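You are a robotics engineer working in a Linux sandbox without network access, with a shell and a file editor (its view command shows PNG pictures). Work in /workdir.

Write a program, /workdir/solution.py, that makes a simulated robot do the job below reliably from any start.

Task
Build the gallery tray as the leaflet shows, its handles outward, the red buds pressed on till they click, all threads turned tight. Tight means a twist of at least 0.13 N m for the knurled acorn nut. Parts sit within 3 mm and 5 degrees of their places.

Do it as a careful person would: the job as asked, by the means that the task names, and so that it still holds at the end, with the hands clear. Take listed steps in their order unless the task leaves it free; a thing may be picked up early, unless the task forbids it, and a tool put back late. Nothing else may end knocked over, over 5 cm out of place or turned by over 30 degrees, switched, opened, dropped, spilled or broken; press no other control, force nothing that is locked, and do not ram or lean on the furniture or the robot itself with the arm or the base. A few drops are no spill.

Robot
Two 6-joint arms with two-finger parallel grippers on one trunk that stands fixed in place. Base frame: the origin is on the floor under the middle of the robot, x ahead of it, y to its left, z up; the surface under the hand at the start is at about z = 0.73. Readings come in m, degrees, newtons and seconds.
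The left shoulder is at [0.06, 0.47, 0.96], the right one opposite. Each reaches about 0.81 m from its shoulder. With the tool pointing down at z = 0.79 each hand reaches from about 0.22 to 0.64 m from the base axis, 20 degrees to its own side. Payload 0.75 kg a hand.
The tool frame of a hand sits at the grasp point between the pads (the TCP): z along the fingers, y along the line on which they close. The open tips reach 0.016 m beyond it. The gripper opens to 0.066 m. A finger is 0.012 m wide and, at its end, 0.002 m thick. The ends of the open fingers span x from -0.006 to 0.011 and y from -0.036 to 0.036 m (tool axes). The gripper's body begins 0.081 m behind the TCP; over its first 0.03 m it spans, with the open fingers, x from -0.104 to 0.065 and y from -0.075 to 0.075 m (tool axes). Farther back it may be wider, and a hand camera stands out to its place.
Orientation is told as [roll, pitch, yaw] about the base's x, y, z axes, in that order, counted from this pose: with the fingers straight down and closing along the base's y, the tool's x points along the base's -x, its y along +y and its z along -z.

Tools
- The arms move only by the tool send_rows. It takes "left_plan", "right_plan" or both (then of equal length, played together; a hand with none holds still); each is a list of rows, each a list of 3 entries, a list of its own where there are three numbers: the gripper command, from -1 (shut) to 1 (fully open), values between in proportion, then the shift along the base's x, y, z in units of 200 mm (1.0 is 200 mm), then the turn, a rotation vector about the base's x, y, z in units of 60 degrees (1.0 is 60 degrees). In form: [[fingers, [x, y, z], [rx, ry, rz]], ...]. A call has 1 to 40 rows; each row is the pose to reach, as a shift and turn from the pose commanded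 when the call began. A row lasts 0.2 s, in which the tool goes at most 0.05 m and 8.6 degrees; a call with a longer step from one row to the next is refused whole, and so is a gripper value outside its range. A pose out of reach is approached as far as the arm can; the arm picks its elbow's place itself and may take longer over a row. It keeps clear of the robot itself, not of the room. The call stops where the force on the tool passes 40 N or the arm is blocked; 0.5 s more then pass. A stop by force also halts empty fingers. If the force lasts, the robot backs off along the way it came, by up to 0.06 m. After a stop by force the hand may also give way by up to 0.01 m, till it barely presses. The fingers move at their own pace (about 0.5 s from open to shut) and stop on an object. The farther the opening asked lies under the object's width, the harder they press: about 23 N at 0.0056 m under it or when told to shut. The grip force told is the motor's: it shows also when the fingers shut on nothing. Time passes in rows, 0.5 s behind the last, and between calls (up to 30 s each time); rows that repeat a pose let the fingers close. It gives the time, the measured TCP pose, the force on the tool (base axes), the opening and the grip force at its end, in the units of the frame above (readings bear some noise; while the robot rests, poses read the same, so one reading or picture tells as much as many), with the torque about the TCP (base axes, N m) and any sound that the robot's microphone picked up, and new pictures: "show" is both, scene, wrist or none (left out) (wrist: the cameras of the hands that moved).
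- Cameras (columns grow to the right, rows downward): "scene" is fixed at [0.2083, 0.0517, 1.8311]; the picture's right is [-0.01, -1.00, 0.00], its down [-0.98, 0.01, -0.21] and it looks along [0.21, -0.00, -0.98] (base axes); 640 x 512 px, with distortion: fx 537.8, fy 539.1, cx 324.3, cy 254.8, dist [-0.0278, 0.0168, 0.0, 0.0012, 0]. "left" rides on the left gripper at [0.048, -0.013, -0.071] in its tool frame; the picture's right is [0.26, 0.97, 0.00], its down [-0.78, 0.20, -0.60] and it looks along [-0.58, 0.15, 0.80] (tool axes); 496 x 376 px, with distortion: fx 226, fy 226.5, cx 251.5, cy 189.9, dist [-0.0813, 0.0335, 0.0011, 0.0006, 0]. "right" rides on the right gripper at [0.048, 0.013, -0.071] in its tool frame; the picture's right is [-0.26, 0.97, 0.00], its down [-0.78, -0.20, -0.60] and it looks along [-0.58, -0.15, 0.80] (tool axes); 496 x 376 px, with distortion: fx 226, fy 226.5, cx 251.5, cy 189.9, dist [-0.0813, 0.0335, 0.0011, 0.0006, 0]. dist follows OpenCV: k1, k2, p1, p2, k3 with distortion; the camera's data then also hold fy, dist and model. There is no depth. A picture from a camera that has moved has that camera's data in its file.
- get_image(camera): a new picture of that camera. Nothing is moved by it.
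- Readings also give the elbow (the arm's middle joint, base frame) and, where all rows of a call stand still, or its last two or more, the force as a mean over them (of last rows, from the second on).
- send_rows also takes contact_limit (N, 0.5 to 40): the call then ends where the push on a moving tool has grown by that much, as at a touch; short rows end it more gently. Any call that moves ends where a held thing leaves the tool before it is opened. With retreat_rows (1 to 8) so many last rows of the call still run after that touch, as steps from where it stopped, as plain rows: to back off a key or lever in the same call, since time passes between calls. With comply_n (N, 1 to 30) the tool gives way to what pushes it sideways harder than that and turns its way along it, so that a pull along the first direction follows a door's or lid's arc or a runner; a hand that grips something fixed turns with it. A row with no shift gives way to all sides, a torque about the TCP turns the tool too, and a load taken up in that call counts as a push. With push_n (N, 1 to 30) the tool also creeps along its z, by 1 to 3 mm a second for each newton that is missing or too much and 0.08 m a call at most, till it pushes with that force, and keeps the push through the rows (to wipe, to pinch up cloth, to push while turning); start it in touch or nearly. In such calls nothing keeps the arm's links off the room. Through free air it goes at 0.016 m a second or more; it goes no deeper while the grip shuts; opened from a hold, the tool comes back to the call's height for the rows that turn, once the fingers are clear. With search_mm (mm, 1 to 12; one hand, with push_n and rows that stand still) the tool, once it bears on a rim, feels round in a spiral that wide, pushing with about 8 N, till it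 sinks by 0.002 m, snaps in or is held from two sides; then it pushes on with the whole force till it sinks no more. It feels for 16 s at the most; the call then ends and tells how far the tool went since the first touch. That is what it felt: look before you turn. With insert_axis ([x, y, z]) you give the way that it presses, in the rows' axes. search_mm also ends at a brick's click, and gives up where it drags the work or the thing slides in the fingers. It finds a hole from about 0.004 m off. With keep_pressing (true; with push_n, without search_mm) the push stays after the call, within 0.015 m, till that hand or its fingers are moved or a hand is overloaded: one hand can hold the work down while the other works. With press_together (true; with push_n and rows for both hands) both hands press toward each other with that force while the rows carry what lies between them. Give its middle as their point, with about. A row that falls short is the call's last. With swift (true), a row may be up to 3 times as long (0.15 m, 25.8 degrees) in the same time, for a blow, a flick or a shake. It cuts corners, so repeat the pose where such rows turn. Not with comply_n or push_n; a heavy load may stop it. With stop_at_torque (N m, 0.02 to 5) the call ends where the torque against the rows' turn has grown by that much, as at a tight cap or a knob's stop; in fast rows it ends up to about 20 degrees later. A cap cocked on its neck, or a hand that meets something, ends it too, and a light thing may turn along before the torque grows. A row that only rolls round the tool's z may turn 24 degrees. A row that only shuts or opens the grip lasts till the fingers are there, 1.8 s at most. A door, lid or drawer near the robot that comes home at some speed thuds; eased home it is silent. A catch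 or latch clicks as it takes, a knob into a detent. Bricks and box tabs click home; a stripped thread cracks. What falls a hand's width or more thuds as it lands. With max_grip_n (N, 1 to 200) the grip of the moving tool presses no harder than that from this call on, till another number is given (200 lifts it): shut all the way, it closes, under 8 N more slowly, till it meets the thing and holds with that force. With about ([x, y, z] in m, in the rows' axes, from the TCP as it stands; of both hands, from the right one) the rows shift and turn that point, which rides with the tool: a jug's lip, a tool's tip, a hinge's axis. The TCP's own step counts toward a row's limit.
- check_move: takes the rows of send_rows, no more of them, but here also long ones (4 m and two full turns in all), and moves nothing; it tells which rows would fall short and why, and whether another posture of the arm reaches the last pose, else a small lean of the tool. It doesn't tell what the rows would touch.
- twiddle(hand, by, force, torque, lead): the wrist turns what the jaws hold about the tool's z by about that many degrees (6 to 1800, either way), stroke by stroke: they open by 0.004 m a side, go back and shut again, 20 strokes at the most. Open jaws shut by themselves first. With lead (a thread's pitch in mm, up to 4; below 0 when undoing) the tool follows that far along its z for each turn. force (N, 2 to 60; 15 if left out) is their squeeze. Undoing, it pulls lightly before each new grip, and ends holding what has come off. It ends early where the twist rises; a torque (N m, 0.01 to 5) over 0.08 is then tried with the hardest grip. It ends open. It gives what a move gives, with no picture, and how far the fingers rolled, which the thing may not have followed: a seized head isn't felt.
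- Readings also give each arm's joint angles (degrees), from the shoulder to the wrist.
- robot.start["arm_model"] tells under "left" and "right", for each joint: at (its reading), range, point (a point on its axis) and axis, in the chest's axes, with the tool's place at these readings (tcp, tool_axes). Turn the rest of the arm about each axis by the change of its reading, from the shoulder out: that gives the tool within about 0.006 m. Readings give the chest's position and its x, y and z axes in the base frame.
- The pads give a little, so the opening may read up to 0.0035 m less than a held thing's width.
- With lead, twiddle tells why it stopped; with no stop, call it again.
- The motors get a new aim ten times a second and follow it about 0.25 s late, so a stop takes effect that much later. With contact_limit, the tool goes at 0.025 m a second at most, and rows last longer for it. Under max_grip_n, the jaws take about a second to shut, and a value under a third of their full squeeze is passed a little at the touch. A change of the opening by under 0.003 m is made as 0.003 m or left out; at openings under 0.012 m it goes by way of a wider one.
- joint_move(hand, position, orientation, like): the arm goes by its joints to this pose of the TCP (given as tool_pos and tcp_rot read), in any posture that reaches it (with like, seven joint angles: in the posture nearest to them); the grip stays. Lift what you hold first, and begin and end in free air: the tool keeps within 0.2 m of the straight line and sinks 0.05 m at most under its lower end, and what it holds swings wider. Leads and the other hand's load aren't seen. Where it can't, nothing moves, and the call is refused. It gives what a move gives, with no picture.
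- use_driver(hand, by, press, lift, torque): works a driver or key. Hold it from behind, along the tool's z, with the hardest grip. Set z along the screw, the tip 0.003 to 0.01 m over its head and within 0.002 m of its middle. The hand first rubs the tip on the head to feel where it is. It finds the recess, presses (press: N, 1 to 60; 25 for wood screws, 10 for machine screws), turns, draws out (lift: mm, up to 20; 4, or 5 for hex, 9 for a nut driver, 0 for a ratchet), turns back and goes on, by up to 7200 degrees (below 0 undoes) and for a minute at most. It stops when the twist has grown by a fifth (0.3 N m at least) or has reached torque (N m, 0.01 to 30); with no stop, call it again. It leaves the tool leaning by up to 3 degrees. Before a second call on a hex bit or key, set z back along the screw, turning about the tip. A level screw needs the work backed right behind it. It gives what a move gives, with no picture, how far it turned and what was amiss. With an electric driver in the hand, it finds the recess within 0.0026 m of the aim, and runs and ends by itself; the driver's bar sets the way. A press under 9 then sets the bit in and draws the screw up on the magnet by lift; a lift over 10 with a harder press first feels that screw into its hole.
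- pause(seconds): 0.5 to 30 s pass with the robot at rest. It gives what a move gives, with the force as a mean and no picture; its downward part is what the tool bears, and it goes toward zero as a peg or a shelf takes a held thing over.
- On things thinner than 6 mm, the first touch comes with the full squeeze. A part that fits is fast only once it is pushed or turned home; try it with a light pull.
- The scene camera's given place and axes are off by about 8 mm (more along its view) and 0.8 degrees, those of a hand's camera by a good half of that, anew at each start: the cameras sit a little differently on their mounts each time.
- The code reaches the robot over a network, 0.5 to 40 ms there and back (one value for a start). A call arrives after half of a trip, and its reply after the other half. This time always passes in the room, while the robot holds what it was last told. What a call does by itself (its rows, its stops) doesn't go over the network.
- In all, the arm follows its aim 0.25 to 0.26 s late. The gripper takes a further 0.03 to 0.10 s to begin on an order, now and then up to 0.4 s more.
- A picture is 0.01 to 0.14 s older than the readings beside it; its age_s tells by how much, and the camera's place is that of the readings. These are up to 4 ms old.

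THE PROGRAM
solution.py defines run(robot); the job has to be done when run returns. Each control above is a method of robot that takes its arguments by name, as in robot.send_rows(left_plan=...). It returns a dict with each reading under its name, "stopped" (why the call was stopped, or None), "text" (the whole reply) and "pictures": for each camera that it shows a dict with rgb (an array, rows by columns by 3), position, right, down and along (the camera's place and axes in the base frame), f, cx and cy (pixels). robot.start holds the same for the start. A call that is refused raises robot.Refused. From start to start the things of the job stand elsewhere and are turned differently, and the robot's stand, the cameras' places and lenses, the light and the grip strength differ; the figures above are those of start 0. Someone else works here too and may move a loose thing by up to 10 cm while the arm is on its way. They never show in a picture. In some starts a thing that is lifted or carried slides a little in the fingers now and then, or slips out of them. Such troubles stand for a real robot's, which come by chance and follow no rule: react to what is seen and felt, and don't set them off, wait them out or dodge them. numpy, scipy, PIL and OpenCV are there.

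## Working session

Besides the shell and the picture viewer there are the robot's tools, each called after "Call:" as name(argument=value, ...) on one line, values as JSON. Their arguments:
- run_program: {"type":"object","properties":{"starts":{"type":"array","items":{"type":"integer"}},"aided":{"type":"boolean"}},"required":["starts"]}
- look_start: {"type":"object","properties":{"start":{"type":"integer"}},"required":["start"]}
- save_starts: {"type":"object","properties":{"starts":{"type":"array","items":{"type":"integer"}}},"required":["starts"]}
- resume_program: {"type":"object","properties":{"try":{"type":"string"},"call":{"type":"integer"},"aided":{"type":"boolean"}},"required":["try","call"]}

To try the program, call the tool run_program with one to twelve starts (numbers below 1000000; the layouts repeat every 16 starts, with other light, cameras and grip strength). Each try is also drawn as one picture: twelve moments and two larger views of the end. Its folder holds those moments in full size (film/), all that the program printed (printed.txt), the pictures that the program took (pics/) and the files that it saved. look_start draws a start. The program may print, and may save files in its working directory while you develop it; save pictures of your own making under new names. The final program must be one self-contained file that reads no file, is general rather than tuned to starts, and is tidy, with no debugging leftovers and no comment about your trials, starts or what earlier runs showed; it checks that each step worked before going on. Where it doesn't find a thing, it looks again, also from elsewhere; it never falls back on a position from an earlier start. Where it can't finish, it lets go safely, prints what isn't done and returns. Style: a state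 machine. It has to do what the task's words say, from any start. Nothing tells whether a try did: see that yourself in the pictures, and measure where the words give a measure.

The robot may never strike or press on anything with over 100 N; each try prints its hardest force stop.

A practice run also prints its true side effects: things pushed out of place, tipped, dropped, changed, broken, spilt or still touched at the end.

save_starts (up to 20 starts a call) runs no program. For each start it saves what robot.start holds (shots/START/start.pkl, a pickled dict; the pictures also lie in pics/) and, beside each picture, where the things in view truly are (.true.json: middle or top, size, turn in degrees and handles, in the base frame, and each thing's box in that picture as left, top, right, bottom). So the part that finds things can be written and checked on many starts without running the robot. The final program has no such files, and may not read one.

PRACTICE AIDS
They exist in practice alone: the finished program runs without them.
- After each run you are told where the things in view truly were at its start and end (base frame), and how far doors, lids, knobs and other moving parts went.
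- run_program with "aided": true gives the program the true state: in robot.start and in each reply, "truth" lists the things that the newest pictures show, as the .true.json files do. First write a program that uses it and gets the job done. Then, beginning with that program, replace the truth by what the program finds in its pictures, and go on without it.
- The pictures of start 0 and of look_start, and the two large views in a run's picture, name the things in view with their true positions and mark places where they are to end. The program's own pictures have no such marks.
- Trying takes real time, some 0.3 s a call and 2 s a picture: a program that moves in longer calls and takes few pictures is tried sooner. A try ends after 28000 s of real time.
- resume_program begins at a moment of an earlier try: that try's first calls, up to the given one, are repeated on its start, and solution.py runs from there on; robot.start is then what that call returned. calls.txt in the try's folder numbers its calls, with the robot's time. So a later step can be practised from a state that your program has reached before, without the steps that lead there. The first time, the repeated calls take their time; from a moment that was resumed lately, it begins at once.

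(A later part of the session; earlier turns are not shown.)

```bash
cd /workdir; cat src/e_arm.py
```

```text
# ---------------------------------------------------------------- the arms

LINKS = np.array([[0, 0, 0], [.0595, 0, .3], [0, 0, .2], [0, 0, .1], [0, 0, .1048], [0, 0, .095]])
LOWEST = np.array([-170, -95, 32, -120, 12, -168]) * DEG
HIGHEST = np.array([170, 67, 165, 120, 120, 168]) * DEG
DOWN = np.diag([-1., 1., -1.])
WIDE_OPEN = .066
WRIST_JUMP = .38 * DEG


class Setback(Exception):
    """A step didn't work out; the state machine goes on from what it then sees."""


class Stuck(Exception):
    """The job can't be finished."""


def camera_pose(picture):
    left, _, right = np.linalg.svd(np.c_[picture['right'], picture['down'], picture['along']])
    return left @ right, np.array(picture['position'])


class Hand:
    """An arm with its gripper and camera. Poses are true ones: the joints' readings plus the learnt errors."""

    def __init__(self, robot, world, side):
        self.robot, self.world, self.side, self.sign = robot, world, side, -1 if side == 'left' else 1
        self.shoulder = np.array([.06, -self.sign * .47, .96])
        self.slots, self.errors = world.take_slots(15), np.zeros(15)
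        self.lost, self.grip, self.fingers = False, 1., []
        self.held, self.hold, self.caught, self.taken_from = None, 0., False, None
        self.sag, self.unladen, self.moves = np.zeros(6), np.zeros(6), 0
        self.read(robot.start)
        self.aim, self.last_look = self.chain(self.joints)[:2], self.joints
        self.wander = np.array([.6 * MM] * 3 + [.2 * DEG] * 3) ** 2
        world.covariance[self.slots, self.slots] = np.r_[(np.array([1.5, .4, .55, 2.8, 1.8, 2.6]) * DEG) ** 2,
                                                         (np.array([6, 2.5, 2]) * MM) ** 2, self.wander]
        self.joints = self.inverse(DOWN, np.array([.52, -self.sign * .3, .8]))
        world.measure(self.jacobian()[:3], np.diag((np.array([1.5, 2.5, 1.5]) * MM) ** -2), np.zeros(3))
        self.read(robot.start)
        self.camera = Thing(world, 'camera', *camera_pose(robot.start['pictures'][side]), doubt(4, 4, .4, .4), self)
        self.mount = self.camera.own_R, self.camera.own_p
        self.fingers = [Thing(world, 'finger' + end, *self.pose(), np.zeros((6, 6)), self) for end in '+-']
        world.hands.append(self)
        self.read(robot.start)

    def chain(self, joints):
        """The tool's axes and place by the readings alone, and each joint's axis and place."""
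        R, p, axes, places = np.eye(3), self.shoulder, [], []
        for angle, axis, link in zip(joints, 'zyyzyz', LINKS):
            axes.append(R[:, 2] * self.sign if axis == 'z' else R[:, 1])
            places.append(p)
            R = R @ (rot_z(self.sign * angle) if axis == 'z' else rot_y(angle))
            p = p + R @ link
        return R, p, np.array(axes), np.array(places)

    def inverse(self, R, p):
        """The joints' angles for one pose or a stack of them."""
        x, y, z = np.moveaxis(p - (LINKS[4, 2] + LINKS[5, 2]) * R[..., 2] - self.shoulder, -1, 0)
        far, upper, fore = np.sqrt(x * x + y * y + z * z), norm(LINKS[1]), LINKS[2, 2] + LINKS[3, 2]
        swivel, lean = np.arctan2(y, x), np.arctan2(np.hypot(x, y), z)
        first = lean - np.arccos(np.minimum((upper ** 2 + far ** 2 - fore ** 2) / (2 * upper * far), 1))
        second = lean + np.arccos(np.minimum((fore ** 2 + far ** 2 - upper ** 2) / (2 * fore * far), 1))
        first = first - np.arctan2(LINKS[1, 0], LINKS[1, 2])
        along = np.stack([np.sin(second) * np.cos(swivel), np.sin(second) * np.sin(swivel), np.cos(second)], -1)
        across = np.stack([-np.sin(swivel), np.cos(swivel), 0 * swivel], -1)
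        W = np.stack([np.cross(across, along), across, along], -2) @ R
        twist, roll = np.arctan2(W[..., 1, 2], W[..., 0, 2]), np.arctan2(W[..., 2, 1], -W[..., 2, 0])
        return np.stack([self.sign * swivel, first, second - first, self.sign * twist,
                         np.arccos(np.clip(W[..., 2, 2], -1, 1)), self.sign * roll], -1)

    def solve(self, R, p, near=None):
        """The readings at which the tool truly has this pose."""
        joints = self.inverse(turn(-self.errors[12:]) @ R, p - self.errors[6:9] - self.errors[9:12]) - self.errors[:6]
        middle = 0 if near is None else near[5]
        joints[..., 5] = (joints[..., 5] - middle + np.pi) % (2 * np.pi) - np.pi + middle
        return joints

    def effort(self, R, p, start=None):
        """The cost of poses: for joints near their limits and for the way from start; infinite out of reach."""
        joints = self.solve(R, p)
        ease = np.minimum(joints - LOWEST, HIGHEST - joints).min(-1)
        way = 0 if start is None else .12 * abs(joints - start).max(-1)
        return np.where(ease > 0, .5 * np.maximum(1 - ease / (14 * DEG), 0) + way, np.inf)

    def pose(self):
        R, p = self.chain(self.joints + self.errors[:6])[:2]
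        return turn(self.errors[12:]) @ R, p + self.errors[6:9] + self.errors[9:12]

    @property
    def R(self):
        return self.pose()[0]

    @property
    def p(self):
        return self.pose()[1]

    def jacobian(self):
        _, p, axes, places = self.chain(self.joints + self.errors[:6])
        J = np.zeros((6, len(self.world.covariance)))
        J[:, self.slots] = np.c_[np.r_[np.cross(axes, p - places).T, axes.T], np.eye(6)[:, :3], np.eye(6)]
        return J

    def correct(self, change):
        self.errors += change

    def forget_posture(self, kept):
        """Lets the part of the error that goes with posture and load fade."""
        slots, covariance = self.slots[9:], self.world.covariance
        self.errors[9:] *= kept
        covariance[slots] *= kept
        covariance[:, slots] *= kept
        covariance[slots, slots] += (1 - kept ** 2) * self.wander

    def stand_at(self, joints, opening):
        moved = norm((joints - self.last_look) * [1, 1, 1, .6, .6, .25])
        self.forget_posture(np.exp(-(moved / .45) ** 2 - moved / 2))
        self.last_look = joints
        self.set_readings(joints, opening)

    def set_readings(self, joints, opening):
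        self.joints, self.opening = joints, opening
        for finger_, end in zip(self.fingers, (1, -1)):
            finger_.own_p = np.array([0, end * opening / 2, 0])

    def read(self, reply):
        name = self.side + '_'
        R = Rotation.from_euler('xyz', reply[name + 'tcp_rot'], degrees=True).as_matrix() @ DOWN
        self.set_readings(np.delete(reply[name + 'joint angles'], 2) * DEG, reply[name + 'opening'])
        self.sharpen(R, np.array(reply[name + 'tool_pos']))
        self.twist = -(reply[name + 'wrist_torque'] @ R[:, 2])

    def read_camera(self, picture):
        R, p = camera_pose(picture)
        R = R @ self.mount[0].T
        self.sharpen(R, p - R @ self.mount[1])

    def sharpen(self, R, p):
        """Refines the joints' angles by the tool's pose, which is told more finely."""
        rough_R, rough_p, axes, places = self.chain(self.joints)
        J = np.r_[np.cross(axes, rough_p - places).T / (.1 * MM), axes.T / (.06 * DEG), np.eye(6) / (.08 * DEG)]
        miss = np.r_[(p - rough_p) / (.1 * MM), turn_of(R @ rough_R.T) / (.06 * DEG), [0] * 6]
        self.joints = self.joints + np.linalg.lstsq(J, miss, rcond=None)[0]

    def send(self, rows, aim, **options):
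        try:
            reply = self.robot.send_rows(**{self.side + '_plan': rows}, **options)
        except self.robot.Refused as refusal:
            raise Setback(f'a move was refused: {refusal}')
        self.read(reply)
        self.aim = aim
        if reply['stopped']:
            self.aim = self.chain(self.joints)[:2]
            if 'stop_at_torque' not in options or 'left the tool' in reply['stopped']:
                raise Setback(reply['stopped'])
        return reply

    def begin(self, R, p):
        """A first move, by the joints, after which the commanded pose is known."""
        angles = Rotation.from_matrix(R @ DOWN).as_euler('xyz', degrees=True)
        posture = np.insert(self.inverse(R, p) / DEG, 2, 0)
        try:
            self.read(self.robot.joint_move(hand=self.side, position=p.tolist(), orientation=angles.tolist(),
                                            like=posture.tolist()))
            self.aim = R, p
        except self.robot.Refused as refusal:
            print(f'The {self.side} arm starts from where it is: {refusal}')

    def slackness(self, joints):
        """How far each joint comes to rest past its aim under its load, and the play that its friction leaves it."""
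        _, p, axes, places = self.chain(joints)
        elbow, wrist, tool = ((np.cross(UP, point - places) * axes).sum(1) for point in (places[2], places[4], p))
        levers = .35 * elbow * (np.arange(6) == 1) + .35 * wrist + .3 * tool
        return self.sag + 3 * DEG * levers, np.array([.33, .2 + 1.4 * abs(levers[1]), .45, .1, .08, .33]) * DEG

    def follow(self, path, touching):
        """Plays a path of joint readings, each joint led by its sag and play; learns the sag unless touching."""
        sag, play = self.slackness(self.joints)
        lead = self.inverse(*self.aim) + sag - self.joints
        lead = np.clip(((lead + np.pi) % (2 * np.pi) - np.pi) / play, -1, 1)
        aims, last = [], len(path) - 1
        for index in range(last):
            ahead = path[min(index + 3, last)] - path[max(min(index, last - 3), 0)]
            lead = np.where(abs(ahead) > np.array([.03, .04, .05, .08, .06, .1]) * DEG, np.sign(ahead), lead / 2)
            sag, play = self.slackness(path[index + 1])
            aims.append(path[index + 1] - sag + lead * play)
        poses, told = [self.chain(joints)[:2] for joints in aims], ''
        while poses:
            (R0, p0), rows = self.aim, []
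            R, p = R0, p0
            while poses and len(rows) < 40 and (not rows or norm(rows[-1][2]) < 2.7):
                step, (R, p) = (R, p), poses[0]
                part = min(1, .048 / max(norm(p - step[1]), 1e-9), 8.4 * DEG / max(norm(turn_of(R @ step[0].T)), 1e-9))
                if part < 1:
                    R, p = turn(turn_of(R @ step[0].T) * part) @ step[0], step[1] + (p - step[1]) * part
                else:
                    poses.pop(0)
                rows.append([self.grip, ((p - p0) / .2).tolist(), (turn_of(R @ R0.T) / (60 * DEG)).tolist()])
            told += self.send(rows, (R, p))['text']
        if not touching:
            self.moves += 1
            excess = self.joints - aims[-1] - sag
            self.sag = self.sag + np.where(abs(lead) == 1, (excess + lead * play) / min(self.moves, 3),
                                           excess - np.clip(excess, -1.2 * play - .1 * DEG, 1.2 * play + .1 * DEG))
        return told

    def change_load(self, laden):
        """Has the sag learnt anew: a heavy part was taken up or put down."""
        self.sag, self.unladen, self.moves = self.sag if laden else self.unladen, self.sag, 0 if laden else 1

    def leg(self, start, R, p, pace, straight=True):
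        """The joint readings, row by row, from start to a pose; pace is in m a row."""
        goal = self.solve(R, p, start if straight and norm(turn_of(self.chain(start)[0] @ R.T)) < .3 else None)
        if min((goal - LOWEST).min(), (HIGHEST - goal).min()) < -9 * DEG:
            raise Setback('a pose is out of reach')
        first, last = self.chain(start)[1], self.chain(goal)[1]

        def between(part):
            joints = start + (goal - start) * part
            turned, curved = self.chain(joints)[:2]
            direct = first + (last - first) * part
            place = direct if straight else np.r_[curved[:2], direct[2]]
            found = self.inverse(turned, place)
            found[5] += 2 * np.pi * np.round((joints[5] - found[5]) / (2 * np.pi))
            return found if found[4] > 6 * DEG and abs(found - joints).max() < .5 else joints

        probes = [self.chain(between(part))[:2] for part in np.linspace(0, 1, 9)]
        length = 8 * max(norm(b[1] - a[1]) for a, b in zip(probes, probes[1:]))
        angle = 8 * max(norm(turn_of(b[0] @ a[0].T)) for a, b in zip(probes, probes[1:]))
        rows = max(length / pace, angle / (min(pace / .03, 1) ** .5 * 7 * DEG))
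        if rows < 1 and length < 6 * MM:
            return [between(.7), goal]
        count = int(np.ceil(rows)) + 2
        speeds = np.minimum(np.minimum(np.arange(1, count + 1) / 1.6, np.arange(count, 0, -1) ** 1.5 / 4), 1)
        return [between(part) for part in np.cumsum(speeds) / speeds.sum()]

    def go(self, *legs, touching=False):
        """Runs through legs (R, p, pace[, straight]); returns what the robot told."""
        path = [self.joints]
        for leg in legs:
            path += self.leg(path[-1], *leg)
        return self.follow(np.array(path), touching)

    def settle(self, R, p, tolerance, tries=3):
        for _ in range(tries):
            if norm((p - self.p) * [1, 1, .5]) < tolerance and norm(turn_of(R @ self.R.T)) < tolerance / .06:
                return
            self.go((R, p, .02))

    def levers(self, points):
        """How points that ride on the tool move with each joint (points x 3 x 6)."""
        _, _, axes, places = self.chain(self.joints + self.errors[:6])
        return np.cross(axes, points[:, None] - places - self.errors[6:9]).transpose(0, 2, 1)

    def line_up(self, own, targets, tolerance):
        """Brings points (tool axes) to where the shoulder alone lowers them on to their targets.

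        Elbow and forearm stick and jump, so only the swivel and the wrist make the correction.
        """
        for attempt in range(5):
            points = self.p + own @ self.R.T
            J, miss = self.levers(points), targets - points
            J = np.r_[J[:, :2].reshape(-1, 6), 3 * J[:, 2].mean(0)[None], .03 * np.eye(6)[5:]]
            miss = np.r_[miss[:, :2].ravel(), 3 * miss[:, 2].mean(), 0]

            def fitted(free, pitch=0.):
                change = pitch * np.eye(6)[4]
                change[free] = np.linalg.lstsq(J[:, free], miss - J @ change, rcond=None)[0]
                return np.linalg.norm((miss - J @ change)[:-2].reshape(-1, 2), axis=1).max(), change

            pitch = fitted([0, 1, 4, 5])[1][4]
            pitch = np.sign(pitch) * np.clip(abs(pitch), WRIST_JUMP, 1.5 * DEG)
            left, change = min(fitted([0, 1, 5]), fitted([0, 1, 5], pitch), key=lambda f: f[0] + .05 * abs(f[1][4]))
            if fitted([1])[0] < max(tolerance, left + .25 * MM) + .15 * MM * attempt:
                return
            change[1] = 0
            self.follow(self.joints + np.outer([0, .6, 1], change), False)

    def sink(self, height, firmly=False):
        """Lowers the tool to a height by the shoulder alone; firmly makes up once for what it falls short."""
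        told, beyond = '', 0
        for _ in range(1 + firmly):
            drop = self.p[2] - height
            if drop > .7 * MM:
                beyond += drop * bool(told)
                parts = np.r_[np.linspace(0, 1, int(drop / (3 * MM)) + 2), 1]
                angle = (drop + beyond) / -self.levers(self.p[None])[0, 2, 1]
                told += ' ' + self.follow(self.joints + np.outer(parts * angle, np.eye(6)[1]), True)
        return told

    def relax(self):
        """Takes back the push on whatever the tool is touching."""
        self.follow(np.array([self.joints] * 2), True)

    def wiggle(self, R, p, radius, yaw=0.):
        """Feels round a pose in a growing spiral, turning to and fro by up to yaw."""
        path = [self.joints]
        for row in range(1, 25):
            part, angle = min(row / 18, 1), row * 2 * np.pi / 9
            turned = rot_z(yaw * part * np.sin(.6 * angle)) @ R
            path.append(self.solve(turned, p + radius * part * level(angle), path[0]))
        self.follow(np.array(path + [self.solve(R, p, path[0])] * 2), True)

    def set_grip(self, width):
        """Opens to this width, or shuts with None, in the rows that follow."""
        self.grip = -1. if width is None else float(np.clip(2 * width / WIDE_OPEN - 1, -1, 1))

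    def work_fingers(self, width):
        self.set_grip(width)
        self.send([[self.grip, [0, 0, 0], [0, 0, 0]]], self.aim)

    def roll(self, angle, step=23.8 * DEG, **options):
        """Turns the tool about its own axis: clockwise, seen from behind, for an angle above 0."""
        R, p = self.aim
        angles = np.linspace(0, angle, int(np.ceil(abs(angle) / step)) + 1)[1:]
        rows = [[self.grip, [0, 0, 0], (R[:, 2] * a / (60 * DEG)).tolist()] for a in angles]
        return self.send(rows, (R @ rot_z(angle), p), **options)
```

```bash
cd /workdir; cat src/g_work.py
```

```text
# ---------------------------------------------------------------- handling

DROOP_PER_MM = 5.6
CARRYING_PACE = {'frame': .012, 'plate': .02, 'rail': .024}


class Worker:
    """What the hands do: look, fetch, put down, drag and mount. The left hand builds; the right one helps."""

    def __init__(self, robot):
        self.robot, self.world, self.segmenter = robot, World(), Segmenter()
        self.left, self.right = (Hand(robot, self.world, side) for side in ('left', 'right'))
        self.planner = Planner(self.world, self.left)
        self.views, self.parked, self.patches, self.unseen = [], set(), None, None

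    @property
    def frame(self):
        frames = self.world.known('frame')
        if not frames:
            raise Setback('the frame is not where it was')
        return frames[0]

    def take_view(self, hand):
        picture = self.robot.get_image(camera=hand.side)['pictures'][hand.side]
        hand.read_camera(picture)
        return View(hand, picture, self.segmenter(picture['rgb']))

    def take_in(self, view):
        fits = self.world.observe(view)
        near = np.linalg.norm(self.patches - view.eye, axis=1) < .31
        self.unseen &= ~(near & view.shows(self.patches, 15) & (view.label_at(view.project(self.patches)) != FINGER))
        self.views = self.views[-7:] + [view]
        return fits

    def look(self, hand, *watchers):
        """Takes in a picture of each hand; what the first one holds may have slid since the last."""
        if hand.held:
            self.check_hold(hand)
            self.loosen_hold(hand, .3, (.5, .4, .15) if hand.held.kind in DROOP else (.4, 1, .4))
        return [self.take_in(self.take_view(each)) for each in (hand, *watchers)][0]

    def loosen_hold(self, hand, shift, turns):
        hand.held.loosen(doubt_about(hand.R, hand.held.p - hand.p - hand.R @ TIP, (shift, shift / 3, shift), turns))

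    def check_hold(self, hand):
        if hand.opening < max(hand.hold - 5.5 * MM, .4 * hand.hold):
            raise Setback(f'the {hand.held.kind} slipped out of the fingers')

    def look_from(self, hand, pose):
        self.use(hand)
        if not hand.held:
            hand.set_grip(WIDE_OPEN)
        self.travel(hand, *pose)
        return self.look(hand)

    def survey(self):
        """Looks over the table with both hands, and learns the arms' errors from what they see."""
        views = []
        for hand in self.world.hands:
            hand.begin(DOWN, np.array([.33, .04 - hand.sign * .3, .98]))
        for hand in (self.right, self.left):
            self.use(hand)
            hand.set_grip(WIDE_OPEN)
            for x, y, z, yaw, pitch in ((.45, .1, .96, -25, 18), (.32, .06, .92, -20, 0), (.43, .22, .93, 5, 0),
                                        (.5, .24, .93, -80, 0), (.33, .36, .93, -5, 0), (.47, .36, .95, 65, 8)):
                R = rot_z(-hand.sign * yaw * DEG) @ rot_y(-pitch * DEG) @ DOWN
                hand.go((R, np.array([x, -hand.sign * y + .04, z]), .04, False))
                views.append(self.take_view(hand))
        with self.world.looking_back():
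            if not self.world.calibrate(views):
                raise Setback('the mat is nowhere to be seen')
            self.patches = self.planner.mat_grid(*(BOARD + [.08, .06]), .025)
            self.unseen = np.ones(len(self.patches), bool)
            for view in views:
                self.take_in(view)

    def search(self, found, near, sight=-UP):
        """Looks at one unseen patch of the table after another, from near on, till found() holds."""
        while self.unseen.any() and not found():
            open_ = self.patches[self.unseen]
            first = open_[np.linalg.norm(open_ - near, axis=1).argmin()]
            target = open_[np.linalg.norm(open_ - first, axis=1) < .09].mean(0)
            self.unseen &= np.linalg.norm(self.patches - first, axis=1) > .03
            for hand in sorted(self.world.hands, key=lambda h: norm(h.shoulder - target) + .1 * (h in self.parked)):
                pose = self.planner.viewpoint(hand, target, .23, self.skyline(), sight)
                if pose:
                    self.look_from(hand, pose)
                    with self.world.looking_back():
                        self.world.locate_missing(self.views)
                    break
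        return found()

    def find(self, kind):
        """The loose parts of a kind; if none is known, the table is searched, twice over and from two sides."""
        for sight in (-UP, unit(np.array([-.4, .3, -1]))):
            if not self.world.loose(kind):
                self.unseen[:], self.views = True, []
                self.search(lambda: bool(self.world.loose(kind)), self.world.last_seen.get(kind, self.world.mat.p), sight)
        if not self.world.loose(kind):
            raise Stuck(f'no loose {kind} is to be found')
        return self.world.loose(kind)

    def skyline(self):
        """The height above which things can be carried."""
        tops = [t.cloud()[:, 2].max() for t in self.world.things if t.parent not in self.world.hands]
        return max(tops + [MAT_TOP + (.035 if self.world.known('frame') else .08)]) + .018

    def cruising_height(self, hand, R):
        own = gripper_corners(WIDE_OPEN)
        if hand.held:
            own = np.r_[own, CLOUDS[hand.held.kind] @ hand.held.own_R.T + hand.held.own_p]
        return self.skyline() - (own @ R[2]).min() + .01 * bool(hand.held and hand.held.kind in DROOP)

    def close_to(self, hand, R, p, distance, angle):
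        return norm((p - hand.p)[:2]) < distance and norm(turn_of(R @ hand.R.T)) < angle * DEG

    def travel(self, hand, R, p):
        """Goes up, over everything and down to a pose."""
        pace, legs = CARRYING_PACE.get(hand.held and hand.held.kind, .04), []
        if not self.close_to(hand, R, p, .022, 22):
            high = max(self.cruising_height(hand, hand.R), self.cruising_height(hand, R))
            for _ in range(2 * (pace < .04)):
                if hand.p[2] < high - 8 * MM:
                    hand.go((hand.R, np.r_[hand.p[:2], high], .5 * pace))
            if hand.p[2] < high - 3 * MM:
                legs.append((hand.R, np.r_[hand.p[:2], high], .75 * pace))
            legs.append((R, np.r_[p[:2], max(high, p[2])], pace, False))
        if not legs or legs[-1][1][2] > p[2]:
            legs.append((R, p, .65 * pace))
        hand.go(*legs)

    def park(self, hand):
        if hand not in self.parked:
            self.travel(hand, DOWN, np.array([.31, .04 - hand.sign * .42, .95]))
            self.parked.add(hand)

    def use(self, hand):
        self.park(self.left if hand is self.right else self.right)
        self.parked.discard(hand)

    def post_watcher(self):
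        """Sets the right hand where it sees the frame slantwise, clear of the left one and of what that holds."""
        R, p = self.frame.pose()
        sweep = np.concatenate([p + footprint('plate') @ R.T + z * UP for z in (.08, .12, .16, .2)])
        sweep = np.r_[sweep, sweep[-len(sweep) // 2:] - [.13, 0, -.05], BODY_FACE @ self.left.R.T + self.left.p]
        for distance in (.26, .3, .35, .4, .46):
            pose = self.planner.viewpoint(self.right, p + .06 * UP, distance, self.skyline(),
                                          unit(np.array([.35, .7, -.55])), sweep)
            if pose:
                self.right.set_grip(WIDE_OPEN)
                self.travel(self.right, *pose)
                self.parked.discard(self.right)
                return [self.right]
        return []

    def grasp(self, thing, hands, grips, goals):
        """Goes to a thing, looks at it from close by and shuts the fingers on it; returns thing, hand and grip."""
        looked, misfits = None, 0
        for _ in range(7):
            plan = self.planner.best_pick(thing, hands, grips(thing), goals(thing))
            if not plan:
                thing.failures += 1
                raise Setback(f'there is no way to take the {thing.kind}')
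            _, hand, grip = plan
            cloud = thing.cloud()
            top = cloud[np.linalg.norm((cloud - grip.pad)[:, :2], axis=1) < .045, 2].max()
            above = grip.p + UP * max(.025, top + .012 - (grip.p + grip.R @ TIP)[2])
            hand.set_grip(grip.width)
            if hand is looked and self.close_to(hand, grip.R, above, 7 * MM, 17):
                break
            self.use(hand)
            self.travel(hand, grip.R, above)
            fit = self.look(hand).get(thing)
            looked, root = hand, thing.parent or thing
            if not root.lost and not (fit and fit.taken):
                misfits += 1
                pose = self.planner.viewpoint(hand, thing.middle, .18, self.skyline(), unit(level(2 * misfits) / 3 - UP))
                root.loosen(doubt(2, 2, 8, 8) if thing.kind in RADIUS else doubt(3, 3, 2, 1.5))
                fit = self.look_from(hand, pose).get(thing) if pose else None
                if misfits > 2 or misfits > 1 and not (fit and fit.taken):
                    self.world.forget(root)
                looked = None
            if root.lost:
                near = [t for t in self.world.loose(thing.kind) if norm(t.p - thing.p) < .04]
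                if not near:
                    raise Setback(f'the {thing.kind} is not where it was')
                thing, looked = near[0], looked if misfits < 2 else hand
        else:
            thing.failures += 1
            raise Setback(f'the {thing.kind} cannot be made out')
        hand.settle(grip.R, np.r_[above[:2], min(above[2], hand.p[2])], 2 * MM, 1)
        hand.go((grip.R, grip.p + 5 * MM * UP, .012))
        hand.settle(grip.R, grip.p + 5 * MM * UP, 3 * MM, 1)
        hand.line_up(((grip.pad - grip.p) @ grip.R)[None], grip.pad[None], (.7 if thing.kind == 'nut' else 1.1) * MM)
        hand.sink(grip.p[2] - 1.5 * MM * (thing.kind == 'plate'), firmly=True)
        hand.work_fingers(None)
        hand.hold = grip.hold
        if not max(grip.hold - 4.5 * MM, .45 * grip.hold) < hand.opening < grip.hold + 3.5 * MM:
            thing.failures += 1
            thing.loosen(doubt(3, 1, 5, 10) if thing.kind in RADIUS else doubt(3, 1, .5, 2))
            hand.work_fingers(grip.width)
            raise Setback(f'the fingers did not close on the {thing.kind}')
        return thing, hand, grip

    def pick(self, thing, hands, mounting, goals):
        """Takes a thing and lifts it; returns the hand that holds it."""
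        thing, hand, grip = self.grasp(thing, hands, lambda t: self.planner.grips(t, mounting), goals)
        R, p = hand.pose()
        squared = swing(grip.closing, R[:, 1])
        pad = grip.pad - R[:, 1] * ((grip.pad - p) @ R[:, 1])
        pose = squared @ thing.R, pad + squared @ (thing.p - grip.pad)
        hand.held, hand.taken_from = thing, thing.pose()
        turns = (1, 3, 3) if thing.kind in RADIUS else (4 if thing.kind == 'plate' else 2.5, 2, 1)

        def hold(degrees):
            own_R, own_p = drooped(*pose, pad, degrees)
            own_R, own_p, lever = R.T @ own_R, (own_p - p) @ R, (own_p - pad) @ R
            spread = doubt_about(hand.R, hand.R @ lever, (.9, .25, .9), turns)
            thing.put(hand.R @ own_R, hand.p + hand.R @ own_p, spread, hand)

        expected = np.mean(DROOP.get(thing.kind, 0))
        hold(expected)
        if thing.kind in DROOP:
            hand.change_load(True)
            relief = turn(unit(np.cross(UP, pose[1] - pad)) * -expected * DEG)
            hand.go((relief @ R, pad + relief @ (p - pad) + .05 * UP, .006))
            if thing.kind == 'plate':
                hold(np.clip((hand.opening / MM - 2.3) * DROOP_PER_MM, 0, 26))
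            self.look(hand)
        return hand

    def let_go(self, hand, spare, rise):
        """Opens the fingers by spare, leaves the thing where it is and rises; returns the thing."""
        thing, hand.held = hand.held, None
        if thing:
            thing.put(*thing.pose(), doubt(1.5, 1.5, 4, 4) if thing.kind in RADIUS else doubt(2, 2.5, 1.5, 1))
        hand.work_fingers(min(hand.opening + spare, WIDE_OPEN))
        if thing and thing.kind in DROOP:
            hand.change_load(False)
        hand.go((hand.R, hand.p + rise * UP, .015))
        return thing

    def place_for(self, hand, preference):
        """The tool's pose, the held thing's and the fingers' spare opening for putting it down; None if nowhere."""
        thing, obstacles = hand.held, self.planner.obstacles(hand.held)
        for choice in range(3):
            goals = self.planner.free_places(thing, preference, choosy=not choice) if choice < 2 else Goals(
                hand.taken_from[:1], hand.taken_from[1:], [0], spare=6 * MM)
            _, R, p, index = self.planner.best_goal(hand, thing.own_R, thing.own_p, hand.opening, goals, hand.joints,
                                                    obstacles)
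            if R is not None:
                return R, p, goals.Rs[index], goals.ps[index], goals.spare
        return None

    def put_down(self, hand, preference):
        thing, place = hand.held, None
        for attempt in range(4):
            place = self.place_for(hand, preference) or place
            if not place:
                raise Setback(f'there is no place for the {thing.kind}')
            R, p, resting_R, resting_p, spare = place
            if attempt and self.close_to(hand, R, p, .022, 22):
                break
            self.travel(hand, R, p + UP * (.04 if thing.kind in DROOP else .022))
            self.look(hand)
        hand.settle(R, np.r_[p[:2], hand.p[2]], 3 * MM, 1)
        hand.go((R, p + 4 * MM * UP, .01))
        hand.go((R, p - UP * {'frame': 12, 'plate': 7, 'rail': 5}.get(thing.kind, 2) * MM, .003), touching=True)
        self.check_hold(hand)
        middle = thing.middle
        self.let_go(hand, spare, .06 if thing.kind == 'frame' else .035)
        if thing.kind in RADIUS and abs(resting_R[2, 2]) > .8:
            thing.put(np.eye(3), np.r_[middle[:2], MAT_TOP], doubt(2.5, .5, 2, 2))
        else:
            thing.put(resting_R, np.r_[thing.p[:2], resting_p[2]], doubt(3, 1, 3, 3))
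            self.look(hand)

    def transfer(self, things, preference):
        """Moves the one of these things that is moved most easily to a better place, standing up if it can be."""
        def goals(thing):
            return self.planner.free_places(thing, preference)

        plans = [(self.planner.best_pick(t, self.world.hands, self.planner.grips(t, False), goals(t)), t) for t in things]
        thing = min(plans, key=lambda entry: (entry[0][0] if entry[0] else 50) + entry[1].failures)[1]
        self.put_down(self.pick(thing, self.world.hands, False, goals), preference)

    def drag(self, plate, R, p):
        """Draws the frame, by the rim of the plate on it, to this pose."""
        frame, shift = self.frame, (p - self.frame.p) * [1, 1, 0]
        pinch = max(PINCHES['plate'], key=lambda entry: unit(plate.R @ (np.array(entry[0]) * [1, 1, 0])) @ shift)
        _, hand, _ = self.grasp(plate, [self.left], lambda t: self.planner.large_grips(t, [pinch], (0, 15)),
                                lambda t: None)
        turned = swing(frame.R[:, 0], R[:, 0] * np.sign(R[:, 0] @ frame.R[:, 0]))
        tool, start = turned @ hand.R, hand.p + 1.5 * MM * UP
        way = (p + turned @ (start - frame.p) - start) * [1, 1, 0]
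        out = unit(turned @ plate.R @ (np.array(pinch[0]) * [1, 1, 0]))
        for part in (.4, .7, 1) if norm(way) > .08 else (1,):
            before = hand.p
            hand.go((tool, start + way - (1 - part) * out * (way @ out), .012), touching=True)
            origin = frame.p + (hand.p - before) * [1, 1, 0]
            frame.put(frame.R, origin, doubt_about(np.eye(3), origin - hand.p, (2, 2, .5), (.3, .3, 4)))
            self.look(hand)
            if hand.opening < 1 * MM or frame.lost:
                break
        hand.relax()
        self.let_go(hand, 10 * MM, .06)
        frame.loosen(doubt(2, .3, .2, 1.5))
        self.inspect(frame.p, 2)

    def inspect(self, target, count):
        """Looks down on a place on the tray from several sides."""
        for angle in (-100, 20, 140)[:count]:
            pose = self.planner.viewpoint(self.left, target + .03 * UP, .22, self.skyline(),
                                          unit(.4 * level(angle * DEG) - UP))
            if pose:
                self.look_from(self.left, pose)

    def mount(self, seats):
        """Brings the part in the left hand over the studs of one of these seats and down on to it."""
        hand, thing, goals = self.left, self.left.held, self.planner.seat_goals(self.frame, seats)
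        _, R, _, index = self.planner.best_goal(hand, thing.own_R, thing.own_p, hand.opening, goals, hand.joints,
                                                self.planner.obstacles(thing))
        if R is None:
            raise Setback(f'the {thing.kind} cannot be brought to its seat')
        fitting = Fitting(self, goals.seats[index], self.frame.R.T @ goals.Rs[index])
        if not fitting.engage():
            fitting.seat.failures += 1
            raise Setback(f'the {thing.kind} does not go on')
        hand.caught = True
        return fitting

    def attach(self, thing, seat):
        """From now on the thing rides on the frame."""
        frame = self.frame
        R = max((frame.R @ R for R in seat.turns), key=lambda R: R[:, 0] @ thing.R[:, 0])
        spread = doubt(.4, .3, *(1, 1) if thing.kind in RADIUS else (.1, .4 if thing.kind == 'handle' else .15))
        thing.put(R, frame.p + frame.R @ seat.p, spread, frame)
        seat.part = thing

    def seated(self, thing, seat):
        """Whether a large part is seen to lie on its seat."""
        holes = (seat.holes @ thing.R.T + thing.p - self.frame.p) @ self.frame.R
        return any((abs(holes - seat.holes @ R.T - seat.p) < np.array([2.5, 2.5, 3]) * MM).all() for R in seat.turns)

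    def free_hands(self):
        """After a setback: puts down what is held, or lets go of it where it is, and rises."""
        for hand in self.world.hands:
            if hand in self.parked:
                continue
            thing = hand.held
            try:
                if thing and not hand.caught:
                    self.check_hold(hand)
                    hand.go((hand.R, np.r_[hand.p[:2], max(hand.p[2], self.cruising_height(hand, hand.R))], .012))
                    if thing.kind in RADIUS and not self.world.known('frame'):
                        self.find('frame')
                    self.put_down(hand, self.planner.handy(thing.kind))
            except Setback:
                self.lower(hand)
            hand.caught = False
            self.let_go(hand, 7 * MM, np.clip(.9 - hand.p[2], .005, .07))

    def lower(self, hand):
        """Brings what the hand still holds down to whatever lies under it; what has fallen is forgotten."""
        thing = hand.held
        if not thing:
            return
        try:
            self.check_hold(hand)
        except Setback:
            self.world.forget(thing)
            hand.held = None
            if thing.kind in DROOP:
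                hand.change_load(False)
            return
        cloud, (R, p) = thing.cloud(), hand.pose()
        drop = (cloud[:, 2] - self.world.floor_at(cloud)).min()
        for depth in np.linspace(0, drop, int(max(drop, 0) / .01) + 2)[1:] if drop > 0 else ():
            hand.go((R, p - depth * UP, .006), touching=True)
            if hand.p[2] - p[2] + depth > 6 * MM:
                break


class Fitting:
    """The left hand with a part over its seat. turn is the part's turn there, or the tool's with a round part."""

    def __init__(self, worker, seat, turn_):
        self.worker, self.hand, self.thing, self.seat, self.turn = worker, worker.left, worker.left.held, seat, turn_
        self.watchers, self.round = [], seat.kind in RADIUS

    def aim(self, gap):
        """The tool's pose with the part's underside this far (mm) above the studs' tops."""
        R, p = self.worker.frame.pose()
        tool = R @ self.turn if self.round else R @ self.turn @ self.thing.own_R.T
        return tool, p + R @ [*self.seat.p[:2], self.seat.top + gap * MM] - tool @ self.thing.own_p

    def tops(self):
        """The ends of the studs, one for each of the part's holes."""
        R, p = self.worker.frame.pose()
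        studs = self.seat.holes @ self.turn.T + self.seat.p
        return p + np.c_[studs[:, :2], np.where(abs(studs[:, 0]) < .01, .0756, .078)] @ R.T

    def gaps(self):
        """For each hole how far (mm) it lies above the end of its stud."""
        return (self.seat.holes @ self.thing.R.T + self.thing.p - self.tops())[:, 2] / MM

    def look(self):
        self.worker.look(self.hand, *self.watchers)

    def centre(self, gap, tolerance, beside=0):
        """Hovers this far (mm) above the studs, where the shoulder will bring the holes down on them, or beside."""
        R, p = self.aim(gap)
        self.hand.go((R, p + beside, .008))
        self.hand.settle(R, p + beside, 3 * MM, 2)
        self.hand.line_up(self.seat.holes @ self.thing.own_R.T + self.thing.own_p, self.tops() + beside, tolerance * MM)

    def sink(self, gap):
        return self.hand.sink(self.aim(gap)[1][2])

    def engage(self):
        """Gets the part's holes over the studs' ends; returns whether it did."""
        for attempt in range(4):
            self.worker.travel(self.hand, *self.aim(28))
            if self.thing.kind in DROOP and not self.watchers:
                self.watchers = self.worker.post_watcher()
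            self.look()
            for gap in (12,) if self.round else (20, 12, 7):
                self.hand.go((*self.aim(gap), .01))
                self.look()
            if self.round and abs(self.thing.own_R[2, 2]) < np.cos(12 * DEG):
                raise Setback(f'the {self.thing.kind} has turned in the fingers')
            if (self.feel_in if self.seat.kind in ('nut', 'bud') else self.slip_on)(attempt):
                return True
            self.hand.go((self.hand.R, self.hand.p + .012 * UP, .008), touching=True)
            self.worker.loosen_hold(self.hand, .8, (2, 2, .5))
            self.worker.frame.loosen(doubt(.5, 0, 0, .2))
        return False

    def slip_on(self, attempt):
        """Lowers a part that the studs pass through."""
        depth = -7 if self.round else -9
        self.centre(4 if self.round else 5, .5 if self.round else .7)
        self.sink(depth)
        for wiggled in (False, True):
            if wiggled:
                self.hand.wiggle(*self.aim(depth), (1.8 + .4 * attempt) * MM, 0 if self.round else .9 * DEG)
            if not self.round:
                self.worker.loosen_hold(self.hand, .5, (2, 1, .3))
                self.look()
            if self.gaps().max() < (-3.8 if self.round else -2.5):
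                return True
        return False

    def height(self):
        return self.hand.chain(self.hand.joints)[1][2] / MM

    def feel_in(self, attempt):
        """Lowers a cap: it is on when it sinks deeper than where it bore on the stud's end beside its hole."""
        self.centre(4, 1, self.aim(0)[0][:, 1] * 3.5 * MM * (-1) ** attempt)
        self.sink(-5)
        bearing, self.top = self.height(), self.gaps()[0]
        self.centre(self.top + 3.5, .4)
        self.sink(self.top - 6)
        if self.height() > bearing - 1.2:
            self.hand.wiggle(*self.aim(self.top - 6), (1.4 + .3 * attempt) * MM)
        return self.height() < bearing - 1.2

    def push_home(self):
        """Slides the part down the studs to its seat."""
        depth = (self.seat.p[2] - self.seat.top) / MM
        for gap in np.r_[np.linspace(self.gaps().mean(), depth + 4, 2 + int(-depth / 18))[1:], depth - 2.5]:
            self.hand.go((*self.aim(gap), .007), touching=True)
            if self.gaps().min() > gap + 5.5:
                self.hand.wiggle(*self.aim(gap), 1.2 * MM)
                if self.gaps().min() > gap + 7:
                    break
```

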